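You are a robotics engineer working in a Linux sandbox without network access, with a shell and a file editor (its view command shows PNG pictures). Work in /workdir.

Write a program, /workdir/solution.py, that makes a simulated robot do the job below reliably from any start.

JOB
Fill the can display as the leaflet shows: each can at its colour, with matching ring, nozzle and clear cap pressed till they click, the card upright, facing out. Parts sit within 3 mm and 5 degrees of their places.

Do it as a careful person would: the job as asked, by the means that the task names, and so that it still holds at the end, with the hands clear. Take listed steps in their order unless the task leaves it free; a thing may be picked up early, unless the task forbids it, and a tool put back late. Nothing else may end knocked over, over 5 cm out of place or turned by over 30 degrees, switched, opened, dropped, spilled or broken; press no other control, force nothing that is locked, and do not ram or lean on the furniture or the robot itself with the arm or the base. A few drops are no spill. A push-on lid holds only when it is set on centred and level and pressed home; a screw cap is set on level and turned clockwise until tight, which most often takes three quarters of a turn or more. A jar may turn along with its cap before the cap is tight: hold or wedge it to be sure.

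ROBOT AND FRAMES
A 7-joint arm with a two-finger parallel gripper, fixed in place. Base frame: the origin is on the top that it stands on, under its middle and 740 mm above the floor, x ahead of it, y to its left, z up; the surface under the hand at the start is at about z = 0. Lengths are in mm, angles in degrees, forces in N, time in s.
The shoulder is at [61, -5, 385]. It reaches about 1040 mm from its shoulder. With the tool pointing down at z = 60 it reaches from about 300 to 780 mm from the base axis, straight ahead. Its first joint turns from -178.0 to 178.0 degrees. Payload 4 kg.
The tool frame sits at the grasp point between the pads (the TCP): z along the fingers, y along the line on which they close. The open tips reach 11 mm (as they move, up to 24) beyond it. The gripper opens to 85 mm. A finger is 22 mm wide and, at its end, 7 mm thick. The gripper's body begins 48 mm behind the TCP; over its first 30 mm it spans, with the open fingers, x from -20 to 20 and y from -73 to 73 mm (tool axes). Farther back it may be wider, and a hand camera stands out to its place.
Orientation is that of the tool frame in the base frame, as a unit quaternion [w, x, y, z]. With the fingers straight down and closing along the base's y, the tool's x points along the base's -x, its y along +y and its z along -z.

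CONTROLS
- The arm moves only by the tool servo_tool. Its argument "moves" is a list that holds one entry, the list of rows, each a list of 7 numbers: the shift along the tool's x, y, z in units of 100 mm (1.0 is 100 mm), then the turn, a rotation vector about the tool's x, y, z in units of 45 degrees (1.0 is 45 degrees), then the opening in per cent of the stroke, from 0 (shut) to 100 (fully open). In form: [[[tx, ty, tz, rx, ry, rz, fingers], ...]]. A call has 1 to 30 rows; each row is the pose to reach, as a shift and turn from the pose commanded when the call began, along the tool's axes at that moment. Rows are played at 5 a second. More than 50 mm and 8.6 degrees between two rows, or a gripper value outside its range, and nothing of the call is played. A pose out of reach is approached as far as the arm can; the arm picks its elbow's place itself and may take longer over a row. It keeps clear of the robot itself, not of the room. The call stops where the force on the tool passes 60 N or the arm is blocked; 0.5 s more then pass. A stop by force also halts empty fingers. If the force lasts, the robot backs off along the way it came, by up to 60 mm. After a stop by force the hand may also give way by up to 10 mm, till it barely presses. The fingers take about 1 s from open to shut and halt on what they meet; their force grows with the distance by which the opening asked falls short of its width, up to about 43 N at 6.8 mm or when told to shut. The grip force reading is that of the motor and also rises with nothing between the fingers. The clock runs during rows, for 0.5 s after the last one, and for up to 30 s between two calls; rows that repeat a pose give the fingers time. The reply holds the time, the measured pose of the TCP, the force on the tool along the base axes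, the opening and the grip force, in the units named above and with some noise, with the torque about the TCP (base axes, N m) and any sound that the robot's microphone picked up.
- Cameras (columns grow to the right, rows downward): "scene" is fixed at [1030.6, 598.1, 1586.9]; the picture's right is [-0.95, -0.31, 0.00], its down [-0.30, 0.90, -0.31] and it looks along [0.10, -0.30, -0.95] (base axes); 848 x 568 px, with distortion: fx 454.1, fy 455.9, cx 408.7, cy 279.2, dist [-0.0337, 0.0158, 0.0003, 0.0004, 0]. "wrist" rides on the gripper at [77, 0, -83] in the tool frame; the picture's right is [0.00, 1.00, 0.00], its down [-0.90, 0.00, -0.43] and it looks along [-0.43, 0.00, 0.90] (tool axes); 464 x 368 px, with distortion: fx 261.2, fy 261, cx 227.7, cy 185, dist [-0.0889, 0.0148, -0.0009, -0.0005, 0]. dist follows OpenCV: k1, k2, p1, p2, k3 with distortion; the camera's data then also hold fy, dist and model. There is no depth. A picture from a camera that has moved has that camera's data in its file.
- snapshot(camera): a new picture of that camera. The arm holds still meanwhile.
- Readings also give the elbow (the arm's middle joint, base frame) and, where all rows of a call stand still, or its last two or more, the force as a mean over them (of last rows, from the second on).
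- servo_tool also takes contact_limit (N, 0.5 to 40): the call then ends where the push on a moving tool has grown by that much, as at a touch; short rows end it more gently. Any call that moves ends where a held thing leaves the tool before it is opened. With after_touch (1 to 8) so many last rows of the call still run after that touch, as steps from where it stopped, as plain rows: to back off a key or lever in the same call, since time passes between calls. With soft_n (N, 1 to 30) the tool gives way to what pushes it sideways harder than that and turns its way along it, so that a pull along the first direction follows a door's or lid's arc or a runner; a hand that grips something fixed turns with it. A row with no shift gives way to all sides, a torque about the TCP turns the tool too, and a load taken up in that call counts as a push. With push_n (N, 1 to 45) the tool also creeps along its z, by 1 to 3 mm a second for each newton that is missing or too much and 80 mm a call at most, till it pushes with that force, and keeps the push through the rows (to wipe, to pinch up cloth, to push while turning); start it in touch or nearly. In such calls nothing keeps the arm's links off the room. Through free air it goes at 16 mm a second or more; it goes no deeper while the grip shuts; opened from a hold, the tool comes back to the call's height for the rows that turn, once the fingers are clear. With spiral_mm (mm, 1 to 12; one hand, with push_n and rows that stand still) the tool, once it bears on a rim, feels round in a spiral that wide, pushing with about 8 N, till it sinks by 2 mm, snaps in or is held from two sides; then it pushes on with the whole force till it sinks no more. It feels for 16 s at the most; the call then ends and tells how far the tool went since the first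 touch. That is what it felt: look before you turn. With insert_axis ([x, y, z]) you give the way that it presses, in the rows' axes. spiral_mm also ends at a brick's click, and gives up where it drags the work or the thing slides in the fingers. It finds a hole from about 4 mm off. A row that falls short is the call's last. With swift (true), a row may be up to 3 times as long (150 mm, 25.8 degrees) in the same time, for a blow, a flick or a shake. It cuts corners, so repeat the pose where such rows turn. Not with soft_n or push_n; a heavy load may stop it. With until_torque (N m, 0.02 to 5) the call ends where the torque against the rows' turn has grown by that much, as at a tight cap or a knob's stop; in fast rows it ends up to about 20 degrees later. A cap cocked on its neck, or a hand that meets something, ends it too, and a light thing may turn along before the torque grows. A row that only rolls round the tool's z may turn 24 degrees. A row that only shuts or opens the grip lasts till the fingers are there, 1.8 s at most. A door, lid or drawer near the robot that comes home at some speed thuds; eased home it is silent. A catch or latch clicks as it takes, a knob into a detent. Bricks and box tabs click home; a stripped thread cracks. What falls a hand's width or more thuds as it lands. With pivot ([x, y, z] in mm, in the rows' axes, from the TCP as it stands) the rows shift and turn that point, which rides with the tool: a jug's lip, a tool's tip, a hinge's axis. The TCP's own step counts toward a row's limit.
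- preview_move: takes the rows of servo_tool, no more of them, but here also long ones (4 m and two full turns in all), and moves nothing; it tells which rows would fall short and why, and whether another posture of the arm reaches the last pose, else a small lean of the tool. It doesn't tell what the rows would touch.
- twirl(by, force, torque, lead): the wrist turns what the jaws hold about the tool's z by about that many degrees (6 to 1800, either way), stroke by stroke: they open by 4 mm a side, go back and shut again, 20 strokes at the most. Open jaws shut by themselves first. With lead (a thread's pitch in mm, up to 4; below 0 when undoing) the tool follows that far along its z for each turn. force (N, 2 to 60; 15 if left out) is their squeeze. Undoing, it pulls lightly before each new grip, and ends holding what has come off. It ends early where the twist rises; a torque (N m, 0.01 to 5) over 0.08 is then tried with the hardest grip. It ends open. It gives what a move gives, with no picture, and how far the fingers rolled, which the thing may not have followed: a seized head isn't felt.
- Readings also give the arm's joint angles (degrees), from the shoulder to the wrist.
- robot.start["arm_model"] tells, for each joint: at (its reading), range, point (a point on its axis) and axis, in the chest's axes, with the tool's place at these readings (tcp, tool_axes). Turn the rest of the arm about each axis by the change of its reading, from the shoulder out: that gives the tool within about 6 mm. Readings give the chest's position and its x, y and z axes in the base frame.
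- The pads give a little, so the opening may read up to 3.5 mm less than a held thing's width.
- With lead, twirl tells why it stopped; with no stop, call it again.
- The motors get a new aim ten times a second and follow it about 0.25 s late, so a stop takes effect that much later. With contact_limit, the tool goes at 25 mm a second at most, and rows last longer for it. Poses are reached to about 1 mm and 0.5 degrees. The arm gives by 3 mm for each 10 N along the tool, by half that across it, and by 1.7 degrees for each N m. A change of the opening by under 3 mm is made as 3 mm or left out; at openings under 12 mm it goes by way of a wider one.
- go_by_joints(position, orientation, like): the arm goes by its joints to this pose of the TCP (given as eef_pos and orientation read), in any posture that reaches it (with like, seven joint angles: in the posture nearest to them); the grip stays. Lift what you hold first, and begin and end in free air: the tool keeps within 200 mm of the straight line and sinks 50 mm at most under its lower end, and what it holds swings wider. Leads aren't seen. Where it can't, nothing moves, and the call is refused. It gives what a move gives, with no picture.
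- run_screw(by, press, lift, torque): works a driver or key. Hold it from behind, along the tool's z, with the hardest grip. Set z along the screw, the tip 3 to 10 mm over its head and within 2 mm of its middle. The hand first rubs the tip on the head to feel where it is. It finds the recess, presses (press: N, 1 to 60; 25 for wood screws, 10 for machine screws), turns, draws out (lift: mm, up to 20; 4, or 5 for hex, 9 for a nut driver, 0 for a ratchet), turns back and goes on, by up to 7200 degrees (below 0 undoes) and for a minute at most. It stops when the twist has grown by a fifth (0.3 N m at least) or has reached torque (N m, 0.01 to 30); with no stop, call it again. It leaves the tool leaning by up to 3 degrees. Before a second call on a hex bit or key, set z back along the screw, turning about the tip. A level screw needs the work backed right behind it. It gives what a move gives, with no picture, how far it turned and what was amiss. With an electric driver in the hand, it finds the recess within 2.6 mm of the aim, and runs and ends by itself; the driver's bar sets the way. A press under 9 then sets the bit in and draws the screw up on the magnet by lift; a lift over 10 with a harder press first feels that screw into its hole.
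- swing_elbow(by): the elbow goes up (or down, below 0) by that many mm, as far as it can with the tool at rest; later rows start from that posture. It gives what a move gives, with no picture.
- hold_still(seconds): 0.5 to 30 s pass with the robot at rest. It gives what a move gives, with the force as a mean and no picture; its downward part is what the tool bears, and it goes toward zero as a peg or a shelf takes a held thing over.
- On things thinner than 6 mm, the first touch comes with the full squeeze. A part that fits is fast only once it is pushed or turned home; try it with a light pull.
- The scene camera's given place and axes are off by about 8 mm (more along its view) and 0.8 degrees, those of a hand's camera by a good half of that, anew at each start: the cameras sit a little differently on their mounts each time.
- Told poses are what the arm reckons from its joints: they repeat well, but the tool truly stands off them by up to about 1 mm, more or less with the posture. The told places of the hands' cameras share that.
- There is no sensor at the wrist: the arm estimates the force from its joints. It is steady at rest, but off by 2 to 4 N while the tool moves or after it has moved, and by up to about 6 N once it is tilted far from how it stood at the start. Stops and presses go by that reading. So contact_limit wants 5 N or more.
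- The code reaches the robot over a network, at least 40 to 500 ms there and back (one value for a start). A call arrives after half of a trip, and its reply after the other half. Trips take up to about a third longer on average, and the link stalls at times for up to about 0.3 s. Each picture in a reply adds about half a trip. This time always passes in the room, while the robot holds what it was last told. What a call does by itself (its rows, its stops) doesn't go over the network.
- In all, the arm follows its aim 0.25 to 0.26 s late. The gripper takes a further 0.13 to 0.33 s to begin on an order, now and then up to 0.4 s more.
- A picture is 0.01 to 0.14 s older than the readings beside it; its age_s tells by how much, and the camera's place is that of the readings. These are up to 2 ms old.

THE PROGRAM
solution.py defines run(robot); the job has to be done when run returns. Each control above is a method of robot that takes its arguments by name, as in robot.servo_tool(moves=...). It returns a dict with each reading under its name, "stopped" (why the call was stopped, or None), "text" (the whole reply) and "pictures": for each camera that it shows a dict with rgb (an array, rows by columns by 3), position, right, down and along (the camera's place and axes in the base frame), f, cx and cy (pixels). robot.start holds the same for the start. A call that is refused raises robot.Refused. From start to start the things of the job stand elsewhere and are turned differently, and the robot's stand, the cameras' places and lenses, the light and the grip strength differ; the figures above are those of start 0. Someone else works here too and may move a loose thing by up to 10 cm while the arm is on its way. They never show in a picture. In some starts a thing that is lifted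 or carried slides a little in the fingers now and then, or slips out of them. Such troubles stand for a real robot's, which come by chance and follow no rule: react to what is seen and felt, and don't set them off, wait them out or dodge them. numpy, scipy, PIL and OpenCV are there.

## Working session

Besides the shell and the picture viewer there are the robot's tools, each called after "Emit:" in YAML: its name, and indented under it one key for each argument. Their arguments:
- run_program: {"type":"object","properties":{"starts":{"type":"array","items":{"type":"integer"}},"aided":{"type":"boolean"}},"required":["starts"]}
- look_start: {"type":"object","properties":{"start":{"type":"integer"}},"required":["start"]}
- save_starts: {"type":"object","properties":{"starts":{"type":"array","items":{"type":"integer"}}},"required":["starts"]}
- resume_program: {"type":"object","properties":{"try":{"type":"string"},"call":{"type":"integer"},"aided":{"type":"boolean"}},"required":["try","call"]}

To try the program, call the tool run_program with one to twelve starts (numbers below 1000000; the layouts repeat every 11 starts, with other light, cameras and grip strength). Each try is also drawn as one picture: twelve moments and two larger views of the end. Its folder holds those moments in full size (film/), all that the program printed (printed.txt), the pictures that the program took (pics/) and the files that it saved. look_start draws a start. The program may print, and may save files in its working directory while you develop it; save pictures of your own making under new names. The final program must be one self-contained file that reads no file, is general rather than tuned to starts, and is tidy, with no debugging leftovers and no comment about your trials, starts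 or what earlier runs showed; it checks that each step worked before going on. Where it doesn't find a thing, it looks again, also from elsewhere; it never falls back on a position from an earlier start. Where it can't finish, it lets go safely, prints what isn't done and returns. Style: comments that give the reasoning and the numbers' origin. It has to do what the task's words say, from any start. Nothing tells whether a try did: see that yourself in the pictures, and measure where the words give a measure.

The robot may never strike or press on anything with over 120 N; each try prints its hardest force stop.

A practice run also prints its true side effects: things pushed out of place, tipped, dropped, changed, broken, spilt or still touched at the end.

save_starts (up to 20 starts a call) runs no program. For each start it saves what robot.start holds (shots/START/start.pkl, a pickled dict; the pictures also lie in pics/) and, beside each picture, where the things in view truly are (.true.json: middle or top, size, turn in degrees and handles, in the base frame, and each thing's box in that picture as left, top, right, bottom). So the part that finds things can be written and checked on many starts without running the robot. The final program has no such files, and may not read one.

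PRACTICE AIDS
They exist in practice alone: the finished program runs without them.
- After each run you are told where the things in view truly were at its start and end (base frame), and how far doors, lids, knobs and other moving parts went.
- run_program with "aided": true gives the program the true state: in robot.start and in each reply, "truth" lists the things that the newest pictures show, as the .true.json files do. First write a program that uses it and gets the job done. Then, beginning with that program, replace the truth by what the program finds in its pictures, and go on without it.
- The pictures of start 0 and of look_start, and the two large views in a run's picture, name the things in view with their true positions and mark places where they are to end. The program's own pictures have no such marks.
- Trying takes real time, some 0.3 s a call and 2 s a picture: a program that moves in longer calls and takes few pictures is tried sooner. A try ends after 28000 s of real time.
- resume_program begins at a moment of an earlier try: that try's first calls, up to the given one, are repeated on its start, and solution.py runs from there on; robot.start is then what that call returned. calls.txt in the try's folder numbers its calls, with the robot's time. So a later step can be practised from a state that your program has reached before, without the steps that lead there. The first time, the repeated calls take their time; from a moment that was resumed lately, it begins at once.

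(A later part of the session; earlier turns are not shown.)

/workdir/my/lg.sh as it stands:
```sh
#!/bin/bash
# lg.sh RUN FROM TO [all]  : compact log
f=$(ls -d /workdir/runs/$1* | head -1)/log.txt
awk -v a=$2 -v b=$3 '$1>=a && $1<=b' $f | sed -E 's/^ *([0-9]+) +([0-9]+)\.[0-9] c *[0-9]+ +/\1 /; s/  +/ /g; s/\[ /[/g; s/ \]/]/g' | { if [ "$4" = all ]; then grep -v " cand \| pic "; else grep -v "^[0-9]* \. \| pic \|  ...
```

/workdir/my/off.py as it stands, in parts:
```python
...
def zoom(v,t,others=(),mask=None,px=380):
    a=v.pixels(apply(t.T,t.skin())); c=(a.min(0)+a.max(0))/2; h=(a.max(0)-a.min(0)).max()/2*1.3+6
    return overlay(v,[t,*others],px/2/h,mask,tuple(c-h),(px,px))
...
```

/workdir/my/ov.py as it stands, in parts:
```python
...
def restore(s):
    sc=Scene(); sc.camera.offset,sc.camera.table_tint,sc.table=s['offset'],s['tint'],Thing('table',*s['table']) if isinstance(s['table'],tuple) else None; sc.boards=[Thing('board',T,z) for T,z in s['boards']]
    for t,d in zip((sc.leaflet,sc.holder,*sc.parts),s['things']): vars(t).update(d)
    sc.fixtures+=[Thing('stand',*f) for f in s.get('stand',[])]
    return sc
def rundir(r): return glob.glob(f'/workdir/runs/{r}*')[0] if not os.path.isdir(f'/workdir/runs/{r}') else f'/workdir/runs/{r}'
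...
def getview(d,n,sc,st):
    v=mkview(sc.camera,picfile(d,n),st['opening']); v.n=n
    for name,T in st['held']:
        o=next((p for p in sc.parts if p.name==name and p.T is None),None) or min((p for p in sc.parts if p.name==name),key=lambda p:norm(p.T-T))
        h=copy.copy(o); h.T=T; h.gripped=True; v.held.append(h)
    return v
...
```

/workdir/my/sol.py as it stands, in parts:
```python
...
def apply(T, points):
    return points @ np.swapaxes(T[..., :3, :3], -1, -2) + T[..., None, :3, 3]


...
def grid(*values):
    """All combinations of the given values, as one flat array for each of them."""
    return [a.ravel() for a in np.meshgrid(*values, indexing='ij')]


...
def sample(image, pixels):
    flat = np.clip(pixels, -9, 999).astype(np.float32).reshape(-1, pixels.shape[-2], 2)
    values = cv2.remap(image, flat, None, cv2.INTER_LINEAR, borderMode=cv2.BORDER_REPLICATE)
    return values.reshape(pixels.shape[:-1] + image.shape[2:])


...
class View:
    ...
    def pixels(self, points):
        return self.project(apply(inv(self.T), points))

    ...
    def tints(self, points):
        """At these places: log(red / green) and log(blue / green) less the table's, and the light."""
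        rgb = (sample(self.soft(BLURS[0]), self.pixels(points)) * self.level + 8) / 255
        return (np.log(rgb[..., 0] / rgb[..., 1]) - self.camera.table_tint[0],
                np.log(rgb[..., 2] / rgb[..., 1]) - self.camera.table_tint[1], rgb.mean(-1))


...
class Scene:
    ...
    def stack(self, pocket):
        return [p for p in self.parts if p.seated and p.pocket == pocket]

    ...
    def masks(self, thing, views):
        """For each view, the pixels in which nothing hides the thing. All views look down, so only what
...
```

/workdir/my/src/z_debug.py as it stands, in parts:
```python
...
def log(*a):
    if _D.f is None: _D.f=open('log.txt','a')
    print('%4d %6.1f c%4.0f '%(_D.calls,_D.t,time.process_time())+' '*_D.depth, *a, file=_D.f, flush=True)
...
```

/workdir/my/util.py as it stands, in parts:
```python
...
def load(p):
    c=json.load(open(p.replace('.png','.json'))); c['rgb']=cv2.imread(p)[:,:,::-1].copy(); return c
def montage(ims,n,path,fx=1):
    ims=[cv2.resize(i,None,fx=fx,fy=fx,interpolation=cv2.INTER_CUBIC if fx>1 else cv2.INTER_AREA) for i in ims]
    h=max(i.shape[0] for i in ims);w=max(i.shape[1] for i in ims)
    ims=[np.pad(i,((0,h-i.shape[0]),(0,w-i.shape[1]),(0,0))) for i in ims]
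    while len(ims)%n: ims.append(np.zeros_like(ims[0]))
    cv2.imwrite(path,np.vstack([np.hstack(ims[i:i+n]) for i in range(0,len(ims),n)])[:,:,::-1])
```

```bash
cd /workdir/my; ./lg.sh 036_start47 565 600; ./lg.sh 036_start44 555 580; cat src/d_vision.py
```

```text
565 place card [767.6 35.3 40.5] t0 y133 ERR [-0.4 -0.7 -0.5] tilt 0/0 dyaw0.1 pres 0.99 1.00
568 place card [767.7 35.2 40.5] t0 y133 ERR [-0.3 -0.8 -0.5] tilt 0/0 dyaw0.1 pres 0.99 1.00
570 took [-0.5 -0. 76.6] pitch 179.8
571 > deliver card True
571 bring True [523.2 236.1 96.4] lean4 head-187 q [29. 46. 0. 87. 4. 49. -39.]
575 grip [-0.8 0. 76.6] pitch 179.8 card [522.2 233.2 107.] t4 y173 ERR [0.2 0.2 0.] tilt 4/4 dyaw0.2
575 display True holder [516.9 191.1 15.] t0 y173 ERR [-0.1 0.1 -0.] tilt 0/0 dyaw-0.1 pres 1.00 0.68 []
575 > insert card
577 grip [-0.8 0. 76.6] pitch 179.8 card [521.9 233.1 73.9] t4 y173 ERR [-0.1 0.1 -0.1] tilt 4/4 dyaw-0.4
577 display True holder [517.2 191.2 15.] t0 y173 ERR [0.2 0.2 -0.] tilt 0/0 dyaw-0.1 pres 0.98 0.57 []
578 > lead_card_in
582 led True
583 > leave card True
586 display True holder [517.2 192.1 15.] t0 y172 ERR [0.2 1.1 -0.] tilt 0/0 dyaw-0.8 pres 1.00 0.74 ['card [522.7 231.8 40.5] t0 y172 ERR [0.7 -0.2 -0.5] tilt 0/3 dyaw-0.8']
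586 > card_is_home
590 card home False card [522.2 231.9 39.9] t0 y-7 ERR [0.2 -0.1 -1.1] tilt 0/3 dyaw-180.0 [0. 0. -0.6]
590 !! TROUBLE the card did not stay in its place
590 > pick card
591 > inspect card
596 = card [522.5 232.9 40.5] t0 y173 ERR [0.5 0.9 -0.5] tilt 0/3 dyaw-0.1 pres [0.9, 0.93]
596 !! TROUBLE the hand finds no room to take the card
596 > pick card
597 > inspect card
555 > deliver card True
555 bring True [483.8 74.5 96.8] lean4 head-210 q [8. 36. 0. 111. -6. 30. -33.]
557 grip [0.2 0. 77.] pitch -180.0 card [485. 77. 107.4] t4 y-30 ERR [1. -0. 0.4] tilt 4/4 dyaw-0.2
557 display True holder [506.4 113.9 15.] t0 y-30 ERR [0.4 -0.1 0.] tilt 0/0 dyaw-0.3 pres 1.00 0.61 []
557 > insert card
559 grip [0.5 0. 77.] pitch -180.0 card [485.5 77.2 74.4] t4 y-30 ERR [0.5 -0.8 0.4] tilt 4/4 dyaw-0.2
559 display True holder [506.7 113.6 15.] t0 y-30 ERR [0.7 -0.4 0.] tilt 0/0 dyaw-0.3 pres 0.97 0.64 []
560 > lead_card_in
564 led True
565 > leave card True
568 display True holder [507.2 113.9 15.] t0 y-30 ERR [1.2 -0.1 0.] tilt 0/0 dyaw-0.4 pres 1.00 0.74 ['card [487. 79.4 40.5] t0 y-30 ERR [1. -0.6 -0.5] tilt 0/0 dyaw-0.4']
568 > card_is_home
572 card home True card [486. 77.4 40.7] t3 y-30 ERR [0. -2.6 -0.3] tilt 3/0 dyaw-0.3 [-0. -0. 0.3]
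572 > withdraw
573 END


# ------------------------------------------------------------------------------------ vision

# Weights on red, green and blue by which each tint rises into a thing, scaled so that a good edge
# gives about 0.5. A clear cap only makes what lies behind it a little bluer.
TINTS = {'red': (1, -.7, -.3), 'yellow': (.6, .6, -1.2), 'green': (-.9, 1.5, -.6),
         'blue': (-.6, -.4, 1), 'clear': (0, -4, 4), 'white': (0, -1.5, 1.5), 'paper': (1.5, -1.5, 0),
         'edge': (-.8, .8, 0)}
BLURS = np.array([.8, 1.4, 2.5, 4.5])


def sample(image, pixels):
    flat = np.clip(pixels, -9, 999).astype(np.float32).reshape(-1, pixels.shape[-2], 2)
    values = cv2.remap(image, flat, None, cv2.INTER_LINEAR, borderMode=cv2.BORDER_REPLICATE)
    return values.reshape(pixels.shape[:-1] + image.shape[2:])


class Camera:
    """What is learnt about the wrist camera: its true pose in its told one, and how the table's
    green comes out in it, as log(red / green) and log(blue / green)."""

    def __init__(self):
        self.offset = np.eye(4)
        self.table_tint = None

    def learn_tint(self, views):
        """The table's green is the commonest of the tints that a colour cast can make of it. A cast
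        trades red for blue, but hardly changes their sum."""
        rgb = np.vstack([view.soft(BLURS[2])[view.unhidden() > 0] * view.level + 8 for view in views])
        rgb = rgb[(rgb.mean(1) > 50) & (rgb.max(1) < 240)]
        counts, edges, _ = np.histogram2d(*np.log(rgb[:, ::2] / rgb[:, 1:2]).T, np.linspace(-.4, .4, 161))
        red, blue = grid(*[(edges[1:] + edges[:-1]) / 2] * 2)
        likely = peak(red + blue, -.18, .05) * peak(red - blue, .07, .15)
        best = (cv2.GaussianBlur(counts, (0, 0), 3).ravel() * likely).argmax()
        self.table_tint = np.array([red[best], blue[best]])


class View:
    """One picture of the wrist camera."""

    def __init__(self, camera, picture, opening):
        self.camera, self.opening, self.rgb = camera, opening, picture['rgb']
        axes = Rotation.from_matrix(np.array([picture[k] for k in ('right', 'down', 'along')]).T)
        self.told = pose(picture['position'], axes.as_matrix())
        self.tool = self.told @ inv(CAMERA)
        self.focal = np.array([picture['f'], picture.get('fy', picture['f'])])
        self.middle = np.array([picture['cx'], picture['cy']])
        self.distortion = picture.get('dist', (0,) * 5)
        self.level = float(np.median(self.rgb[:len(self.rgb) * 5 // 8])) + 1
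        self.blurred, self.held = {}, []

    @property
    def T(self):
        return self.told @ self.camera.offset

    def project(self, points):
        """Pixels of points that are given in the camera's frame."""
        depth = np.maximum(points[..., 2], 1)
        x, y = points[..., 0] / depth, points[..., 1] / depth
        k1, k2, p1, p2, k3 = self.distortion
        r2 = np.minimum(x * x + y * y, 3)
        k = 1 + r2 * (k1 + r2 * (k2 + r2 * k3)) + 2 * (p1 * y + p2 * x)
        return np.stack([x * k + p2 * r2, y * k + p1 * r2], -1) * self.focal + self.middle

    def pixels(self, points):
        return self.project(apply(inv(self.T), points))

    def shows(self, place, within):
        return norm(place - self.T[:3, 3]) < within and bool(sample(self.unhidden(), self.pixels(place[None]))[0])

    def between_pads(self, thing):
        """The camera looks in between the pads, so they hide nothing that lies there."""
        return abs((inv(self.tool) @ [*thing.centre, 1])[1]) + thing.width / 2 < self.opening / 2 + 4

    def soft(self, blur):
        """The picture blurred, and scaled so that the median of its part above the fingers is 1."""
        if blur not in self.blurred:
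            self.blurred[blur] = cv2.GaussianBlur(np.float32(self.rgb / self.level), (0, 0), blur)
        return self.blurred[blur]

    def blur_for(self, thing, mm):
        pixels = mm * self.focal[0] / norm(thing.centre - self.T[:3, 3])
        return BLURS[abs(BLURS - pixels).argmin()]

    def unhidden(self, things=(), hand=True):
        """1 for the pixels that neither the hand nor any of these things covers, else 0."""
        mask = np.zeros(self.rgb.shape[:2], np.uint8)
        mask[4:-4, 4:-4] = 1
        balls = hand_balls(self.opening)
        centres = apply(inv(self.T) @ self.tool, balls[:, :3])
        for centre, pixel, radius in zip(centres, self.project(centres), balls[:, 3]):
            if hand and radius < 10 and centre[2] > 20:
                size = (radius + 1.5) * self.focal[0] / centre[2] + 2
                cv2.circle(mask, pixel.round().astype(int), int(size), 0, -1)
        for thing in things:
            points = apply(inv(self.T) @ thing.T, thing.skin())
            points = points[points[:, 2] > 10]
            if len(points) > 2:
                hull = cv2.convexHull(self.project(points).clip(-3000, 3000).round().astype(np.int32))
                cv2.fillConvexPoly(mask, hull, 0)
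                cv2.polylines(mask, [hull], True, 0, 4)
        return mask

    def edges(self, cue, inner, outer, blur):
        """How strongly the cue rises from the outer to the inner pixels. Tints are compared
        cross-wise, not as ratios: shadows then count for nothing, and yet the measure is linear in
        the mix of two colours, so that it peaks right on a blurred edge."""
        a, b = sample(self.soft(blur), inner), sample(self.soft(blur), outer)
        light_a, light_b = a.mean(-1), b.mean(-1)
        light = light_a - light_b
        tint = a * light_b[..., None] - b * light_a[..., None]
        if cue == 'bright':
            return light
        if cue == 'any':
            return np.sqrt(2 * (tint * tint).sum(-1) + light * light / 4)
        return tint @ np.float32(TINTS[cue]) + light * .4 * (cue in ('white', 'paper', 'edge'))

    def trace(self, outline, poses, blur, mask, steady=False):
        """For the pieces of an outline at poses in the camera's frame: the strength of their cue, their
        lengths in pixels and whether they show. When steady, the first pose settles the last two
        for all, so that no pose gains by creeping out of cover or towards the camera."""
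        eyes = -(poses[:, None, :3, 3] @ poses[:, :3, :3])[:, 0]
        for line, cue in outline(eyes):
            pixels = np.float32(self.project(apply(poses, line)))
            step, middle = np.diff(pixels, axis=1), (pixels[:, 1:] + pixels[:, :-1]) / 2
            length = np.hypot(step[..., 0], step[..., 1]) + 1e-6
            inward = step[..., ::-1] * np.float32([blur, -blur]) / length[..., None]
            rows = slice(1 if steady else None)
            yield (self.edges(cue, middle + inward, middle - inward, blur),
                   np.minimum(length[rows], 25), sample(mask, middle[rows]))

    def match(self, *how):
        """How well the outline lies on edges. Through asinh, a miss costs its square near an edge
        whatever the contrast, and a piece that finds no edge costs a bounded amount."""
        return sum((np.arcsinh(strength / .08) * length * shows).sum(1)
                   for strength, length, shows in self.trace(*how))

    def shading_miss(self, points, normals, expected):
        """By what share of their brightest, in the mean, the places in view are lit otherwise than expected."""
        sight = self.T[:3, 3] - points[0]
        facing, light = np.maximum(normals @ sight / norm(sight) - .25, 0), self.tints(points)[2]
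        misses = light / light[facing > 0].max() - expected / expected[facing > 0].max()
        return np.average(misses ** 2, weights=facing) ** .5

    def tints(self, points):
        """At these places: log(red / green) and log(blue / green) less the table's, and the light."""
        rgb = (sample(self.soft(BLURS[0]), self.pixels(points)) * self.level + 8) / 255
        return (np.log(rgb[..., 0] / rgb[..., 1]) - self.camera.table_tint[0],
                np.log(rgb[..., 2] / rgb[..., 1]) - self.camera.table_tint[1], rgb.mean(-1))


def peak(value, middle, width):
    return np.exp(-.5 * ((value - middle) / width) ** 2)


def likeness(kind, red, blue, light):
    """How much charts of View.tints look like a kind of surface, from 0 to about 1. The middles and
    widths are those of the tints of each surface, in light and in shade."""
    def over_surroundings(chart, scale):
        # A median keeps the boards' edges, so they don't stand out as a blur would make them.
        levels = np.uint8(np.clip(chart * scale + 128, 0, 255))
        return (np.float32(levels) - cv2.medianBlur(levels, 31)) / scale

    if kind in COLOURS:
        hue = np.degrees(np.arctan2(blue - .04, red - .1))
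        middle, width, grey = {'red': (-3, 25, .25), 'yellow': (-80, 18, .33), 'green': (-130, 25, .22),
                               'blue': (120, 35, .13)}[kind]
        strong = np.clip((np.hypot(blue - .04, red - .1) - grey) / .2, 0, 1)
        return strong * peak((hue - middle + 180) % 360, 180, width)
    if kind == 'table':
        return peak(red, 0, .045) * peak(blue, 0, .06) * (light > .2) * (light < .88)
    if kind == 'wood':
        return peak(red, .27, .11) * peak(blue, -.23, .09)
    if kind == 'bare':
        return likeness('table', red, blue, light) + likeness('wood', red, blue, light)
    if kind == 'other':
        return 1 - likeness('bare', red, blue, light)
    if kind == 'white':
        return np.clip(over_surroundings(np.log(light) + blue, 100) / .4, 0, 1) * peak(blue, .04, .15)
    return np.clip(over_surroundings(blue, 300) / .05, -.5, 1)


def chart_points(z, middle=(430, 50), half=(660, 930), step=3):
    """A level grid of places. By default it spans all that the arm can reach."""
    x, y = np.meshgrid(*(np.arange(m - h, m + h, step) for m, h in zip(middle, half)), indexing='ij')
    return np.stack([x, y, np.full(x.shape, float(z))], -1)


def chart(views, kind, points, hidden_by=(), confirmed=False):
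    """The likeness of places to a kind of surface, as a mean over the views that show them. Only
    what really lies at the grid's height falls on the same place in all views. To be confirmed,
    it must do so without its best view, which rules out glints."""
    values, weights = np.zeros((2, len(views)) + points.shape[:2], np.float32)
    for i, view in enumerate(views):
        shows = sample(view.unhidden(hidden_by), view.pixels(points))
        if shows.any():
            values[i] = shows * likeness(kind, *view.tints(points))
            weights[i] = shows * (500 / norm(points - view.T[:3, 3], axis=-1)) ** 2
    if confirmed:
        np.put_along_axis(weights, (values + (weights > 0)).argmax(0)[None], 0, 0)
    return (values * weights).sum(0) / (weights.sum(0) + .15)


def streaks(values, length):
    """How well a thin line of this many cells, in any direction, lies on a chart at each place."""
    x, y = np.meshgrid(*[np.arange(length) - length // 2] * 2)
    lines = [np.float32(peak(x * np.sin(a) - y * np.cos(a), 0, .8) * (np.hypot(x, y) < length / 2))
             for a in np.radians(np.arange(0, 180, 5))]
    means = np.array([cv2.filter2D(values, -1, line / line.sum()) for line in lines])
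    return means.max(0) - means.mean(0)


def summits(values, points, blur, floor, count):
    """The places of the highest local maxima of a chart."""
    values = cv2.GaussianBlur(values, (0, 0), blur / (points[1, 0, 0] - points[0, 0, 0]))
    found = (values == cv2.dilate(values, np.ones((7, 7)))) & (values > floor)
    return points[found][np.argsort(-values[found])[:count]]


def on_surface(places, yaws):
    return pose(places, about(Z, yaws))
```

```bash
cd /workdir/my; cat > t65.py <<'E'
from ov import *
ims=[]
for run in sys.argv[1:]:
    d=rundir(run); S=pickle.load(open(d+'/states.pkl','rb'))
    L=open(d+'/log.txt').read().split('\n')
    i=[k for k,l in enumerate(L) if '> card_is_home' in l][0]; j=[k for k,l in enumerate(L) if 'card home' in l][0]
    ns=[int(l.split()[0]) for l in L[i:j] if ' pic ' in l]
    sc=restore(S[ns[-1]]); vs=[getview(d,n,sc,S[n]) for n in ns]
    card=sc.card; print(run,ns,card.sunk,card.seated,card.along)
    bands = np.stack(grid([44, 48, 52, 21, 17, 13], [0], np.linspace(-40, 40, 17))[::-1], -1)
    for v,mask in zip(vs,sc.masks(card,vs)):
        T=card.T
        eye = apply(inv(T), v.T[None, :3, 3])[0] - card.pivot * Z
        facing, (red, blue, light) = -eye[1] / norm(eye), v.tints(apply(T, bands))
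        print('  facing %.2f'%facing,'purple',(red+blue).reshape(6,-1).mean(1).round(2).tolist(),'light',light.reshape(6,-1).mean(1).round(2).tolist(), sample(mask, v.pixels(apply(T, bands))).mean())
        ims.append(zoom(v,card,px=350))
montage(ims,4,'/workdir/my/a.png')
E
python t65.py 036_start47 036_start44 036_start48 036_start52
```

```text
036_start47 [588, 590] 22.0 True [-1.   0.1 -0. ]
  facing 0.76 purple [0.44, 0.18, 0.15, 0.49, 0.17, 0.14] light [0.25, 0.3499999940395355, 0.36000001430511475, 0.17000000178813934, 0.28999999165534973, 0.30000001192092896] 0.6078431372549019
  facing 0.62 purple [0.32, 0.17, 0.17, 0.56, 0.19, 0.15] light [0.2800000011920929, 0.3400000035762787, 0.36000001430511475, 0.15000000596046448, 0.27000001072883606, 0.30000001192092896] 0.7549019607843137
036_start44 [570, 572] 22.0 True [ 0.9 -0.5 -0. ]
  facing 0.78 purple [0.8, 0.29, 0.23, 0.85, 0.24, 0.18] light [0.5799999833106995, 0.8100000023841858, 0.8399999737739563, 0.4000000059604645, 0.6200000047683716, 0.699999988079071] 0.6176470588235294
  facing 0.65 purple [0.69, 0.28, 0.25, 0.94, 0.27, 0.22] light [0.6499999761581421, 0.8299999833106995, 0.8500000238418579, 0.3700000047683716, 0.6399999856948853, 0.6700000166893005] 0.7156862745098039
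036_start48 [589, 591] 22.0 True [-0.8  0.6  0. ]
  facing 0.78 purple [0.61, 0.21, 0.16, 0.57, 0.17, 0.14] light [0.33000001311302185, 0.550000011920929, 0.5799999833106995, 0.23999999463558197, 0.4699999988079071, 0.47999998927116394] 0.6470588235294118
  facing 0.43 purple [0.3, 0.18, 0.26, 0.65, 0.3, 0.19] light [0.4000000059604645, 0.4699999988079071, 0.4300000071525574, 0.20000000298023224, 0.3100000023841858, 0.4099999964237213] 1.0
036_start52 [674, 677] 22.0 True [-0.4 -0.9 -0. ]
  facing 0.76 purple [0.95, 0.42, 0.25, 0.22, 0.16, 0.09] light [0.28999999165534973, 0.44999998807907104, 0.47999998927116394, 0.3400000035762787, 0.3700000047683716, 0.3700000047683716] 0.6470588235294118
  facing 0.47 purple [0.7, 0.31, 0.2, 0.31, 0.19, 0.18] light [0.3499999940395355, 0.5099999904632568, 0.5099999904632568, 0.30000001192092896, 0.3499999940395355, 0.3700000047683716] 0.9411764705882353
```

View /workdir/my/a.png

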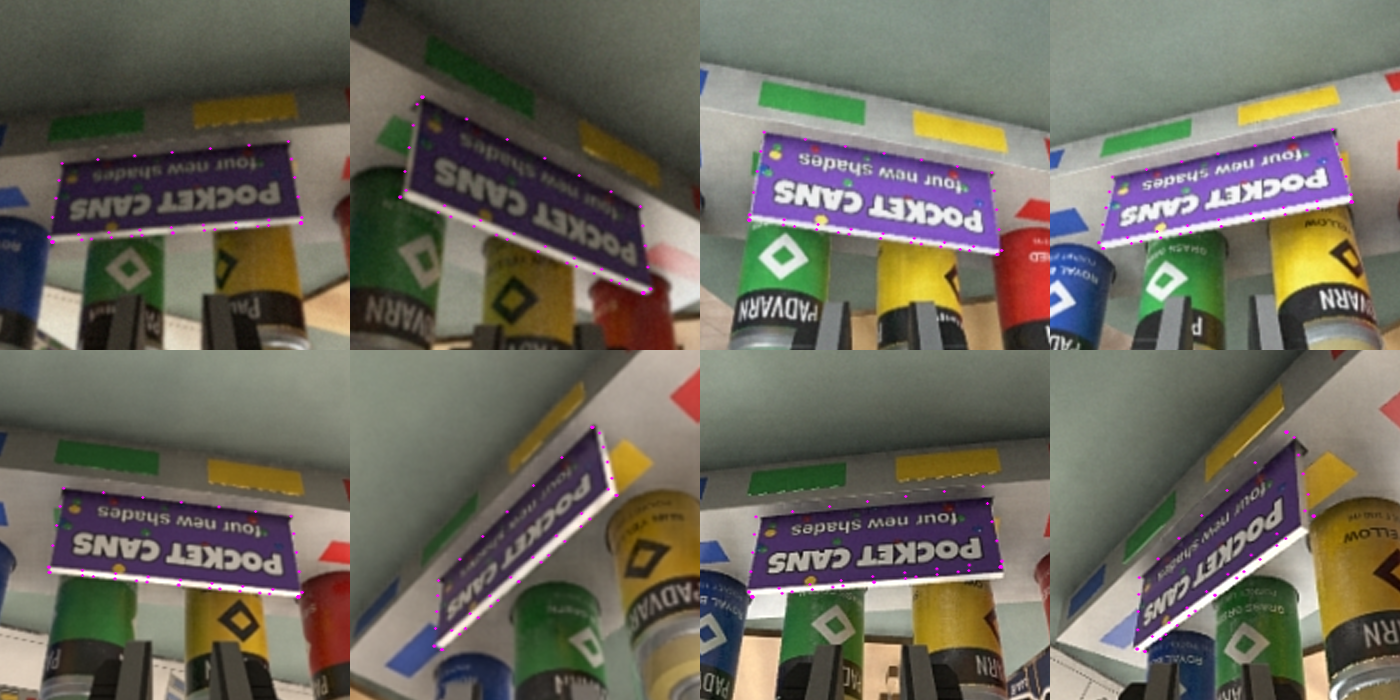

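```bash
cd /workdir/my; grep -n "TROUBLE" ../runs/036_start53/log.txt | head -20 | cut -c1-150; n=$(grep "TROUBLE" ../runs/036_start53/log.txt | head -1 | awk '{print $1}'); W=170 ./lg.sh 036_start53 $((n-30)) $((n+45)) all
```

```text
462: 234  490.6 c  83   !! TROUBLE the blue ring slipped out of the fingers
597: 324  609.6 c  85      !! TROUBLE the blue ring did not click
663: 369  670.0 c  86      !! TROUBLE the blue ring did not click
785: 449  770.6 c  88      !! TROUBLE the blue ring did not click
852: 495  833.3 c  90      !! TROUBLE the blue ring did not click
927: 546  908.1 c  91      !! TROUBLE the blue ring did not click
993: 591  974.4 c  93      !! TROUBLE the blue ring did not click
204 . servo 3 [629.7 119.5 171.9] F [0.3 -0.2 -0.5] op 38.0 g 37.8 q 
205 gripfit [-0. 0.] p0 s[787.] | [-0. 0.6] p0 s[773.]
205 grip [7.3 -0. 25.2] pitch -169.8 yellow ring [632. 120.3 151.6] t0 y-165 ERR [0. 1.3 -0.4] tilt 0/7
205 display True holder [591.9 117.2 15.] t0 y-150 ERR [-0.1 1.2 -0.] tilt 0/0 dyaw-0.1 pres 1.00 0.25 ['yellow can [632.7 120.3 70.5] t0 y-150 ERR [0.7 1.3 -0.5] tilt 0/
206 . servo 3 [629.7 119.5 171.8] F [0.3 -0.2 -0.6] op 38.0 g 37.9 q 
207 . servo 13 T [630.6 119.8 142.5] F [1.5 -0.1 1.7] op 38.0 g 37.4 q stopped in row 10: the force on the tool changed by as much as was asked; the commanded pose now li
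208 . servo 3 [630. 119.2 142.4] F [1.6 0.3 1.6] op 38.0 g 38.5 q 
209 . servo 3 [630.4 119.4 142.3] F [1. 1.1 5.] op 38.0 g 37.7 q 
210 . servo 3 [630.8 119.8 141.4] F [-0.6 0. 6.1] op 38.0 g 38.4 q 
211 . servo 3 [630.6 120.6 139.5] F [0.4 -0.1 7.7] op 38.0 g 38.0 q 
212 . servo 3 [630.8 120.1 139.] F [-0.7 0.6 10.4] op 38.0 g 37.8 q 
213 . servo 3 [630.7 119.3 139.] F [-1.2 0. 13.8] op 38.0 g 37.8 q 
214 . servo 3 [630.6 119.4 137.8] F [-0.7 0. 16.4] op 38.0 g 37.7 q snap
215 . servo 3 [630.4 119.1 137.9] F [1.7 -0.6 1.8] op 38.0 g 36.9 q 
215 pressed True
215 > leave yellow ring True
216 . servo 2 [630.4 119.1 137.8] F [1.3 -0.7 1.5] op 50.8 g 0.1 q 
217 . servo 4 [630.1 119.5 188.3] F [0.2 0.5 1.1] op 50.8 g 0.0 q 
218 display True holder [591.2 117.5 15.] t0 y-150 ERR [-0.8 1.5 -0.] tilt 0/0 dyaw-0.1 pres 1.00 0.38 ['yellow can [631.5 119.9 70.5] t0 y-150 ERR [0.5 0.9 -0.5] tilt 0/
218 #### PART blue ring blue
218 > pick blue ring
219 . servo 2 [630. 119.6 188.2] F [0.1 0.6 1.1] op 84.8 g 0.0 q 
219 > inspect blue ring
220 . go_by [629.9 118.3 238.9] F [-0.3 -1.4 1.] op 84.8 g 0.1 q [12 53 1 54 0 82 4] 
221 . go_by [403.1 207.4 95.] F [-0.8 0.8 1.6] op 84.8 g 0.1 q [30 52 -1 94 0 54 -1] 
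223 . go_by [402.2 201.4 94.6] F [0.2 1.6 0.2] op 84.8 g 0.1 q [17 47 0 109 -30 38 -36] 
224 = blue ring [400. 203.7 13.1] t22 y-5 ERR [0. 0.7 1.1] tilt 22/22 pres [0.94, 1.0]
224 take c1.2 [405.4 199.1 30.5] lean22 head-221 q [16. 50. 0. 106. -29. 40. -32.]
225 . servo 2 [402.3 201.6 94.7] F [0.2 1.6 0.2] op 54.8 g 0.0 q 
226 . go_by [405.2 198.4 80.3] F [-0.5 0.7 0.8] op 54.8 g 0.1 q [15 50 -1 106 -28 40 -32] 
227 place blue ring [399.7 203.4 13.1] t22 y-6 ERR [-0.3 0.4 1.1] tilt 22/22 pres 1.00 1.00
228 . servo 3 [405.4 198.6 80.4] F [0.2 -0. 1.6] op 54.8 g 0.1 q 
229 . servo 15 T [404.8 198.3 30.4] F [2.4 2. 1.8] op 54.8 g 0.1 q 
230 place blue ring [399.7 203.4 13.1] t22 y-8 ERR [-0.3 0.4 1.1] tilt 22/22 pres 0.99 1.00
231 . servo 3 [404.8 198.4 30.5] F [-0.9 1.1 2.5] op 54.8 g 0.1 q 
232 . servo 2 [404.9 198.4 30.5] F [-0.9 1.1 2.4] op 38.0 g 39.7 q 
232 took [-0.1 0. 24.8] pitch -179.8
233 . servo 4 [404.6 198.9 90.6] F [0.8 0.4 0.1] op 38.0 g 39.6 q 
233 > deliver blue ring True
233 bring True [506.5 48.1 137.3] lean0 head-180 q [6. 33. 0. 102. -0. 45. -6.]
234 . go_by [475.8 115.7 187.4] F [0.5 2.4 0.7] op 0.0 g 22.7 q [14 37 3 100 -8 51 -22] the held thing left the tool; the commanded pose is now the measured one thud
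234 !! TROUBLE the blue ring slipped out of the fingers
234 > pick blue ring
235 . servo 2 [474.2 116.9 185.4] F [1.3 0.9 0.8] op 85.2 g 0.1 q 
235 > inspect blue ring
235 > search blue ring
236 . go_by [530. 209.7 215.4] F [-0.9 0. 0.4] op 85.2 g 0.1 q [30 51 -1 67 10 80 27] 
238 . go_by [398.3 192.8 216.] F [1.7 0.3 -0.5] op 85.2 g 0.0 q [43 27 -3 117 33 41 64] 
240 . go_by [530.8 129.6 302.] F [-0.5 0.5 0.2] op 85.2 g 0.0 q [23 32 0 84 14 69 16] 
241 . go_by [599.6 44.4 419.3] F [-0.8 0.7 -0.8] op 85.2 g 0.2 q [2 38 0 50 -4 98 -32] 
242 find ['blue ring [371.8 130. 5.9] t8 y-0 ERR [-0.2 1. -0.1] tilt 8/180']
243 . go_by [375.5 130.7 138.2] F [-0.1 -0.6 0.4] op 85.2 g 0.0 q [20 42 -1 106 -2 52 -4] 
244 . go_by [375.7 131.2 87.8] F [-0.2 -0.2 1.7] op 85.2 g 0.0 q [20 49 -1 106 -2 45 -4] 
246 . go_by [371.9 134.3 88.8] F [0.2 -0.8 1.1] op 85.2 g 0.0 q [37 46 0 117 30 33 25] 
247 = blue ring [371.9 129.6 6.1] t7 y-1 ERR [-0.1 0.6 0.1] tilt 7/180 pres [0.88, 0.71]
247 take c2.3 [372.8 125.7 25.4] lean7 head-95 q [25. 44. 0. 122. 10. 21. 50.]
248 . servo 2 [371.9 134.1 88.6] F [0.2 -0.9 1.1] op 55.2 g 0.0 q 
249 . go_by [372.7 126. 75.9] F [-1.1 0.6 0.7] op 55.2 g 0.1 q [24 44 -1 122 12 21 49] 
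250 place blue ring [372. 129.8 6.1] t7 y-0 ERR [0. 0.8 0.1] tilt 7/180 pres 0.78 1.00
251 . servo 3 [372.7 126. 75.9] F [-1.1 0.8 0.8] op 55.2 g 0.1 q 
252 . servo 15 T [373.1 126.2 25.3] F [0.5 -0.5 0.2] op 55.2 g 0.0 q 
253 place blue ring [372. 129.9 6.1] t7 y-0 ERR [-0. 0.9 0.1] tilt 7/180 pres 0.60 1.00
254 . servo 3 [373.1 126.2 25.3] F [0.6 -0.5 0.2] op 55.2 g 0.0 q 
255 . servo 2 [373.3 126.2 25.4] F [1.6 -0.1 1.5] op 39.2 g 39.6 q 
255 took [5.7 -0. 24.8] pitch 180.0
256 . servo 8 [372.9 126.5 180.3] F [0.6 1. -0.5] op 39.2 g 39.7 q 
256 > deliver blue ring True
256 bring True [500.6 48.1 137.3] lean0 head-180 q [6. 32. 0. 104. 0. 44. -6.]
257 . go_by [501.1 48.3 203.4] F [0.4 0.8 0.9] op 39.2 g 39.7 q [6 32 0 104 0 43 -6] 
258 gripfit [0. 0.] p0 s[776.] | [-0. 0.8] p0 s[771.]
258 grip [5.7 -0. 24.8] pitch 180.0 blue ring [506.1 48.5 184.4] t0 y180 ERR [-0.9 1.5 0.4] tilt 0/173
258 display True holder [591.8 117.4 15.] t0 y-150 ERR [-0.2 1.4 -0.] tilt 0/0 dyaw0.2 pres 1.00 0.32 ['blue can [507.3 47.5 70.5] t0 y-150 ERR [0.3 1.5 -0.5] tilt 0/0']
258 > insert blue ring
259 . servo 4 [501.4 47.4 170.2] F [-1. 0.5 -0.1] op 39.2 g 40.0 q 
260 gripfit [0. 0.] p0 s[767.] | [0. -0.2] p0 s[767.]
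260 grip [5.7 -0. 24.8] pitch 180.0 blue ring [507.1 47.6 151.4] t0 y180 ERR [0.1 1.6 0.4] tilt 0/173
260 display True holder [592. 117.5 15.] t0 y-150 ERR [-0. 1.5 -0.] tilt 0/0 dyaw0.4 pres 1.00 0.28 ['blue can [507.7 47.3 70.5] t0 y-150 ERR [0.7 1.3 -0.5] tilt 0/0']
261 . servo 3 [501.5 47.4 170.3] F [-1. 0.2 0.2] op 39.2 g 40.0 q 
262 . servo 13 T [502.8 47.6 152.] F [0.2 -1. 2.1] op 39.2 g 39.4 q stopped in row 7: the force on the tool changed by as much as was asked; the commanded pose now lies o
263 . servo 3 [501.9 47.3 170.6] F [0.5 -0.1 1.1] op 39.2 g 40.3 q 
264 . servo 3 [501.9 47.3 170.6] F [0.2 0. 0.7] op 39.2 g 39.6 q 
265 gripfit [0. 0.] p0 s[800.] | [0. 0.] p0 s[800.]
265 grip [5.7 -0. 24.8] pitch 180.0 blue ring [507.6 47.6 151.7] t0 y180 ERR [-0.4 1.6 0.7] tilt 0/175
265 display True holder [592.1 117.5 15.] t0 y-150 ERR [0.1 1.5 -0.] tilt 0/0 dyaw0.4 pres 1.00 0.28 ['blue can [508. 47.1 70.5] t0 y-150 ERR [1. 1.1 -0.5] tilt 0/0']
266 . servo 3 [501.9 47.3 170.6] F [0.2 0. 0.7] op 39.2 g 39.6 q 
267 . servo 13 T [502.6 47.5 151.3] F [0.8 -0.1 0.7] op 39.2 g 39.8 q stopped in row 7: the force on the tool changed by as much as was asked; the commanded pose now lies
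268 . servo 3 [502. 47.5 170.4] F [-0.6 -0.4 0.8] op 39.2 g 39.6 q 
269 . servo 3 [502. 47.5 170.3] F [-0.8 -0.3 0.5] op 39.2 g 39.8 q 
270 gripfit [0. 0.] p0 s[806.] | [0. -0.8] p0 s[798.]
270 grip [5.7 -0. 24.8] pitch 180.0 blue ring [507.5 47.8 151.5] t0 y180 ERR [-0.5 0.8 0.5] tilt 0/176
270 display True holder [591.8 117.5 15.] t0 y-150 ERR [-0.2 1.5 -0.] tilt 0/0 dyaw0.4 pres 1.00 0.28 ['blue can [507.7 47.1 70.5] t0 y-150 ERR [0.7 1.1 -0.5] tilt 0/0']
271 . servo 3 [500.6 46.3 170.7] F [0.1 -0.5 0.4] op 39.2 g 39.3 q 
272 . servo 13 T [501. 46.3 151.2] F [-0.1 1.2 0.6] op 39.2 g 40.1 q stopped in row 7: the force on the tool changed by as much as was asked; the commanded pose now lies 
273 . servo 3 [500.3 46. 170.7] F [-1.2 0.4 0.8] op 39.2 g 39.7 q 
274 . servo 3 [501.9 47.4 170.5] F [-1.4 0.3 1.6] op 39.2 g 40.3 q 
275 gripfit [0. 0.] p0 s[801.] | [0. -0.8] p0 s[795.]
275 grip [5.7 -0. 24.8] pitch 180.0 blue ring [507.3 47.5 151.5] t0 y180 ERR [-0.7 1.5 0.5] tilt 0/176
275 display True holder [592. 117.5 15.] t0 y-150 ERR [-0. 1.5 -0.] tilt 0/0 dyaw0.4 pres 1.00 0.28 ['blue can [507.8 47.2 70.5] t0 y-150 ERR [0.8 1.2 -0.5] tilt 0/0']
276 . servo 3 [503.4 47.9 170.4] F [-0.7 -0. 0.8] op 39.2 g 39.6 q 
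277 . servo 13 T [503.9 48. 151.5] F [-1.2 0.9 1.6] op 39.2 g 40.1 q stopped in row 7: the force on the tool changed by as much as was asked; the commanded pose now lies 
278 . servo 3 [503.3 48.1 170.5] F [-1.9 -0.4 -0.1] op 39.2 g 40.2 q 
279 . servo 3 [502.5 47.3 170.4] F [-0.1 -0.2 -0.5] op 39.2 g 39.3 q 
```

```bash
cd /workdir/my; n=$(grep "TROUBLE" ../runs/036_start49/log.txt | head -1 | awk '{print $1}'); W=200 ./lg.sh 036_start49 $((n-12)) $((n+45)) all; tail -22 ../runs/036_start49/log.txt | cut -c1-160;  W=200 ./lg.sh 036_start47 597 700 | tail -12
```

```text
312 . go_by [319.4 146.7 90.4] F [-0.2 1.5 0.5] op 84.8 g 0.0 q [21 39 -1 136 -61 8 -36] 
314 . go_by [318.4 152.9 218.7] F [-0.9 1.2 1.2] op 84.8 g 0.0 q [54 30 -1 118 29 58 28] 
315 . go_by [318. 152.6 98.5] F [-0.7 0.5 1.] op 84.8 g 0.1 q [55 48 0 120 38 42 14] 
317 . go_by [295.1 139.1 194.9] F [-0.5 0.8 0.6] op 84.8 g 0.1 q [35 16 -2 139 18 21 111] 
318 = nozzle [323.2 134.7 7.4] t90 y-35 ERR [-98.8 -62.3 -8.6] tilt 90/0 pres [0.36, 1.0, 0.26, 0.96]
318 take c14.1 [325.4 137.9 29.5] lean20 head-125 q [35. 47. 0. 117. 12. 36. 10.]
319 . servo 2 [295.2 139.2 194.8] F [-0.6 0.8 0.7] op 30.7 g 0.1 q 
320 . go_by [325.7 138. 79.8] F [0.1 1.4 -0.5] op 30.7 g 0.0 q [34 47 0 117 12 36 9] 
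321 place nozzle [323.1 134.8 7.4] t90 y-34 ERR [-98.9 -62.2 -8.6] tilt 90/0 pres 0.56 1.00
322 . servo 3 [325.7 137.9 79.7] F [0.2 1.3 0.5] op 30.7 g 0.0 q 
323 . servo 15 T [325.5 137.8 29.9] F [-1. 1.4 0.9] op 30.7 g 0.0 q 
324 !! TROUBLE the nozzle is no longer where it was
325 . servo 3 [324.9 138. 80.3] F [0.1 1.7 0.4] op 30.7 g 0.1 q 
325 > pick nozzle
326 . servo 2 [325.1 138.3 80.2] F [0.1 1.7 0.4] op 84.8 g 0.1 q 
326 > inspect nozzle
327 . go_by [325.4 137.7 130.2] F [0.3 1.2 -0.7] op 84.8 g 0.0 q [34 40 0 117 11 43 12] 
328 . go_by [319.8 148.4 91.6] F [1.1 1.4 0.4] op 84.8 g 0.1 q [22 39 0 136 -60 8 -37] 
330 . go_by [339.3 151.1 209.3] F [-1.1 1.1 0.] op 84.8 g 0.1 q [34 40 0 99 6 73 7] 
331 . go_by [338.8 151.5 88.9] F [0.2 0.3 1.] op 84.8 g 0.1 q [34 54 0 100 7 58 5] 
332 find ['nozzle [501.9 296.1 16.] t0 y-1 ERR [0.9 0.1 0.] tilt 0/0', 'nozzle [526.1 330.1 16.] t0 y0 ERR [0.1 0.1 0.] tilt 0/0', 'nozzle [323.1 134.8 7.4] t90 y-35 ERR [-98.9 -62.2 -8.6] tilt 90/0',
333 . go_by [340.3 150.4 209.2] F [-0.6 1.1 0.2] op 84.8 g 0.1 q [33 40 -1 99 7 73 7] 
334 . go_by [319.8 147.5 91.] F [1.6 0.5 1.] op 84.8 g 0.1 q [22 39 0 136 -61 8 -36] 
336 . go_by [339.2 150.3 209.3] F [-0.2 2.7 -0.3] op 84.8 g 0.1 q [33 40 -1 99 6 73 7] 
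337 . go_by [339.4 151.2 88.8] F [-0.6 2.2 0.] op 84.8 g 0.1 q [34 54 0 100 7 58 6] 
338 find ['nozzle [501.9 296.1 16.] t0 y-1 ERR [0.9 0.1 0.] tilt 0/0', 'nozzle [526.1 330.1 16.] t0 y0 ERR [0.1 0.1 0.] tilt 0/0', 'nozzle None', 'nozzle [422.5 196.3 16.] t0 y0 ERR [0.5 -0.7 0.] tilt
338 > search nozzle
339 . go_by [416.8 189.4 222.5] F [-0.1 1.4 -0.6] op 84.8 g 0.1 q [28 39 0 90 0 71 2] 
341 . go_by [295. 239.9 223.] F [-1.1 0.1 1.8] op 84.8 g 0.2 q [58 28 -2 112 18 55 33] 
343 . go_by [399.6 57.3 222.9] F [0.6 1.1 0.] op 84.8 g 0.1 q [-2 30 0 109 -16 57 -31] 
344 find ['nozzle [501.9 296.1 16.] t0 y-1 ERR [0.9 0.1 0.] tilt 0/0', 'nozzle [526.1 330.1 16.] t0 y0 ERR [0.1 0.1 0.] tilt 0/0', 'nozzle None', 'nozzle [422.5 196.3 16.] t0 y0 ERR [0.5 -0.7 0.] tilt
345 . go_by [479.3 192.2 233.9] F [-0.1 1. 0.8] op 84.8 g 0.0 q [21 34 0 94 -6 57 -47] 
347 . go_by [484.2 314.5 215.1] F [-0.7 1.1 0.1] op 84.8 g 0.1 q [40 54 -1 60 7 85 18] 
348 find ['nozzle [501.9 296.1 16.] t0 y-1 ERR [0.9 0.1 0.] tilt 0/0', 'nozzle [526.1 330.1 16.] t0 y0 ERR [0.1 0.1 0.] tilt 0/0', 'nozzle None', 'nozzle [422.5 196.3 16.] t0 y0 ERR [0.5 -0.7 0.] tilt
349 . go_by [285.6 296. 215.4] F [-0.5 1.7 0.] op 84.8 g 0.3 q [50 36 -1 97 -1 66 -5] 
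351 . go_by [303.7 165.8 215.2] F [1.3 0.4 -0.3] op 84.8 g 0.1 q [18 25 0 121 -20 49 -33] 
352 find ['nozzle [501.9 296.1 16.] t0 y-1 ERR [0.9 0.1 0.] tilt 0/0', 'nozzle [526.1 330.1 16.] t0 y0 ERR [0.1 0.1 0.] tilt 0/0', 'nozzle None', 'nozzle [422.5 196.3 16.] t0 y0 ERR [0.5 -0.7 0.] tilt
353 . go_by [484.9 -15.1 234.1] F [0.1 1.9 0.5] op 84.8 g 0.1 q [-3 32 0 98 -2 57 -10] 
355 . go_by [457.8 104.9 215.3] F [-1.3 0.4 0.1] op 84.8 g 0.0 q [26 36 0 98 18 60 38] 
356 find ['nozzle [501.9 296.1 16.] t0 y-1 ERR [0.9 0.1 0.] tilt 0/0', 'nozzle [526.1 330.1 16.] t0 y0 ERR [0.1 0.1 0.] tilt 0/0', 'nozzle None', 'nozzle [422.5 196.3 16.] t0 y0 ERR [0.5 -0.7 0.] tilt
357 . go_by [470. 480.4 234.2] F [-0.1 0.7 1.2] op 84.8 g 0.0 q [49 59 -1 42 0 86 -4] 
359 . go_by [535.3 411.4 215.2] F [-0.1 1.2 0.8] op 84.8 g 0.1 q [33 66 0 34 -15 94 -48] 
360 find ['nozzle [501.9 296.1 16.] t0 y-1 ERR [0.9 0.1 0.] tilt 0/0', 'nozzle [526.1 330.1 16.] t0 y0 ERR [0.1 0.1 0.] tilt 0/0', 'nozzle None', 'nozzle [422.5 196.3 16.] t0 y0 ERR [0.5 -0.7 0.] tilt
361 . go_by [315.1 412.1 215.4] F [1. 2.2 1.8] op 84.8 g 0.1 q [46 41 -2 87 -19 63 -52] 
363 . go_by [237.4 335.4 215.2] F [0.8 1.6 1.2] op 84.8 g 0.0 q [49 21 1 129 -43 25 -84] 
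364 find ['nozzle [501.9 296.1 16.] t0 y-1 ERR [0.9 0.1 0.] tilt 0/0', 'nozzle [526.1 330.1 16.] t0 y0 ERR [0.1 0.1 0.] tilt 0/0', 'nozzle None', 'nozzle [422.5 196.3 16.] t0 y0 ERR [0.5 -0.7 0.] tilt
365 . go_by [573.8 143.2 215.2] F [0.5 1.1 0.] op 84.8 g 0.2 q [9 33 1 104 -26 29 -122] 
367 . go_by [649.2 184.8 223.1] F [0. 0.7 2.2] op 84.8 g 0.0 q [11 47 0 72 -16 56 -90] 
368 . go_by [690.5 180.1 234.1] F [-0.2 1.1 0.4] op 84.8 g 0.1 q [13 60 0 40 -6 84 -57] 
369 find ['nozzle [501.9 296.1 16.] t0 y-1 ERR [0.9 0.1 0.] tilt 0/0', 'nozzle [526.1 330.1 16.] t0 y0 ERR [0.1 0.1 0.] tilt 0/0', 'nozzle None', 'nozzle [422.5 196.3 16.] t0 y0 ERR [0.5 -0.7 0.] tilt
    try: r=f(self,*a,**k)
           ~^^^^^^^^^^^^^
  File "solution.py", line 1806, in inspect
    scene.find(part, views)
    ~~~~~~~~~~^^^^^^^^^^^^^
  File "solution.py", line 2255, in g
    try: r=f(self,*a,**k)
           ~^^^^^^^^^^^^^
  File "solution.py", line 1077, in find
    return any(self.find_by(part, views, *sign) for sign in signs[type(part)])
  File "solution.py", line 1077, in <genexpr>
    return any(self.find_by(part, views, *sign) for sign in signs[type(part)])
               ~~~~~~~~~~~~^^^^^^^^^^^^^^^^^^^^
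  File "solution.py", line 1083, in find_by
    values = chart(views, kind, points, hidden_by, True) * (self.inside_table(points) > 15)
             ~~~~~^^^^^^^^^^^^^^^^^^^^^^^^^^^^^^^^^^^^^^
  File "solution.py", line 702, in chart
    np.put_along_axis(weights, (values + (weights > 0)).argmax(0)[None], 0, 0)
                               ~~~~~~~~~~~~~~~~~~~~~~~~~~~~~~~^^^
ValueError: attempt to get argmax of an empty sequence

 404  910.4 c  96  END
644 find ['card None']
648 find ['card None']
652 find ['card None']
657 find ['card None']
663 find ['card None']
667 find ['card None']
671 find ['card None']
676 find ['card None']
683 find ['card None']
687 find ['card None']
691 find ['card None']
698 find ['card None']
```

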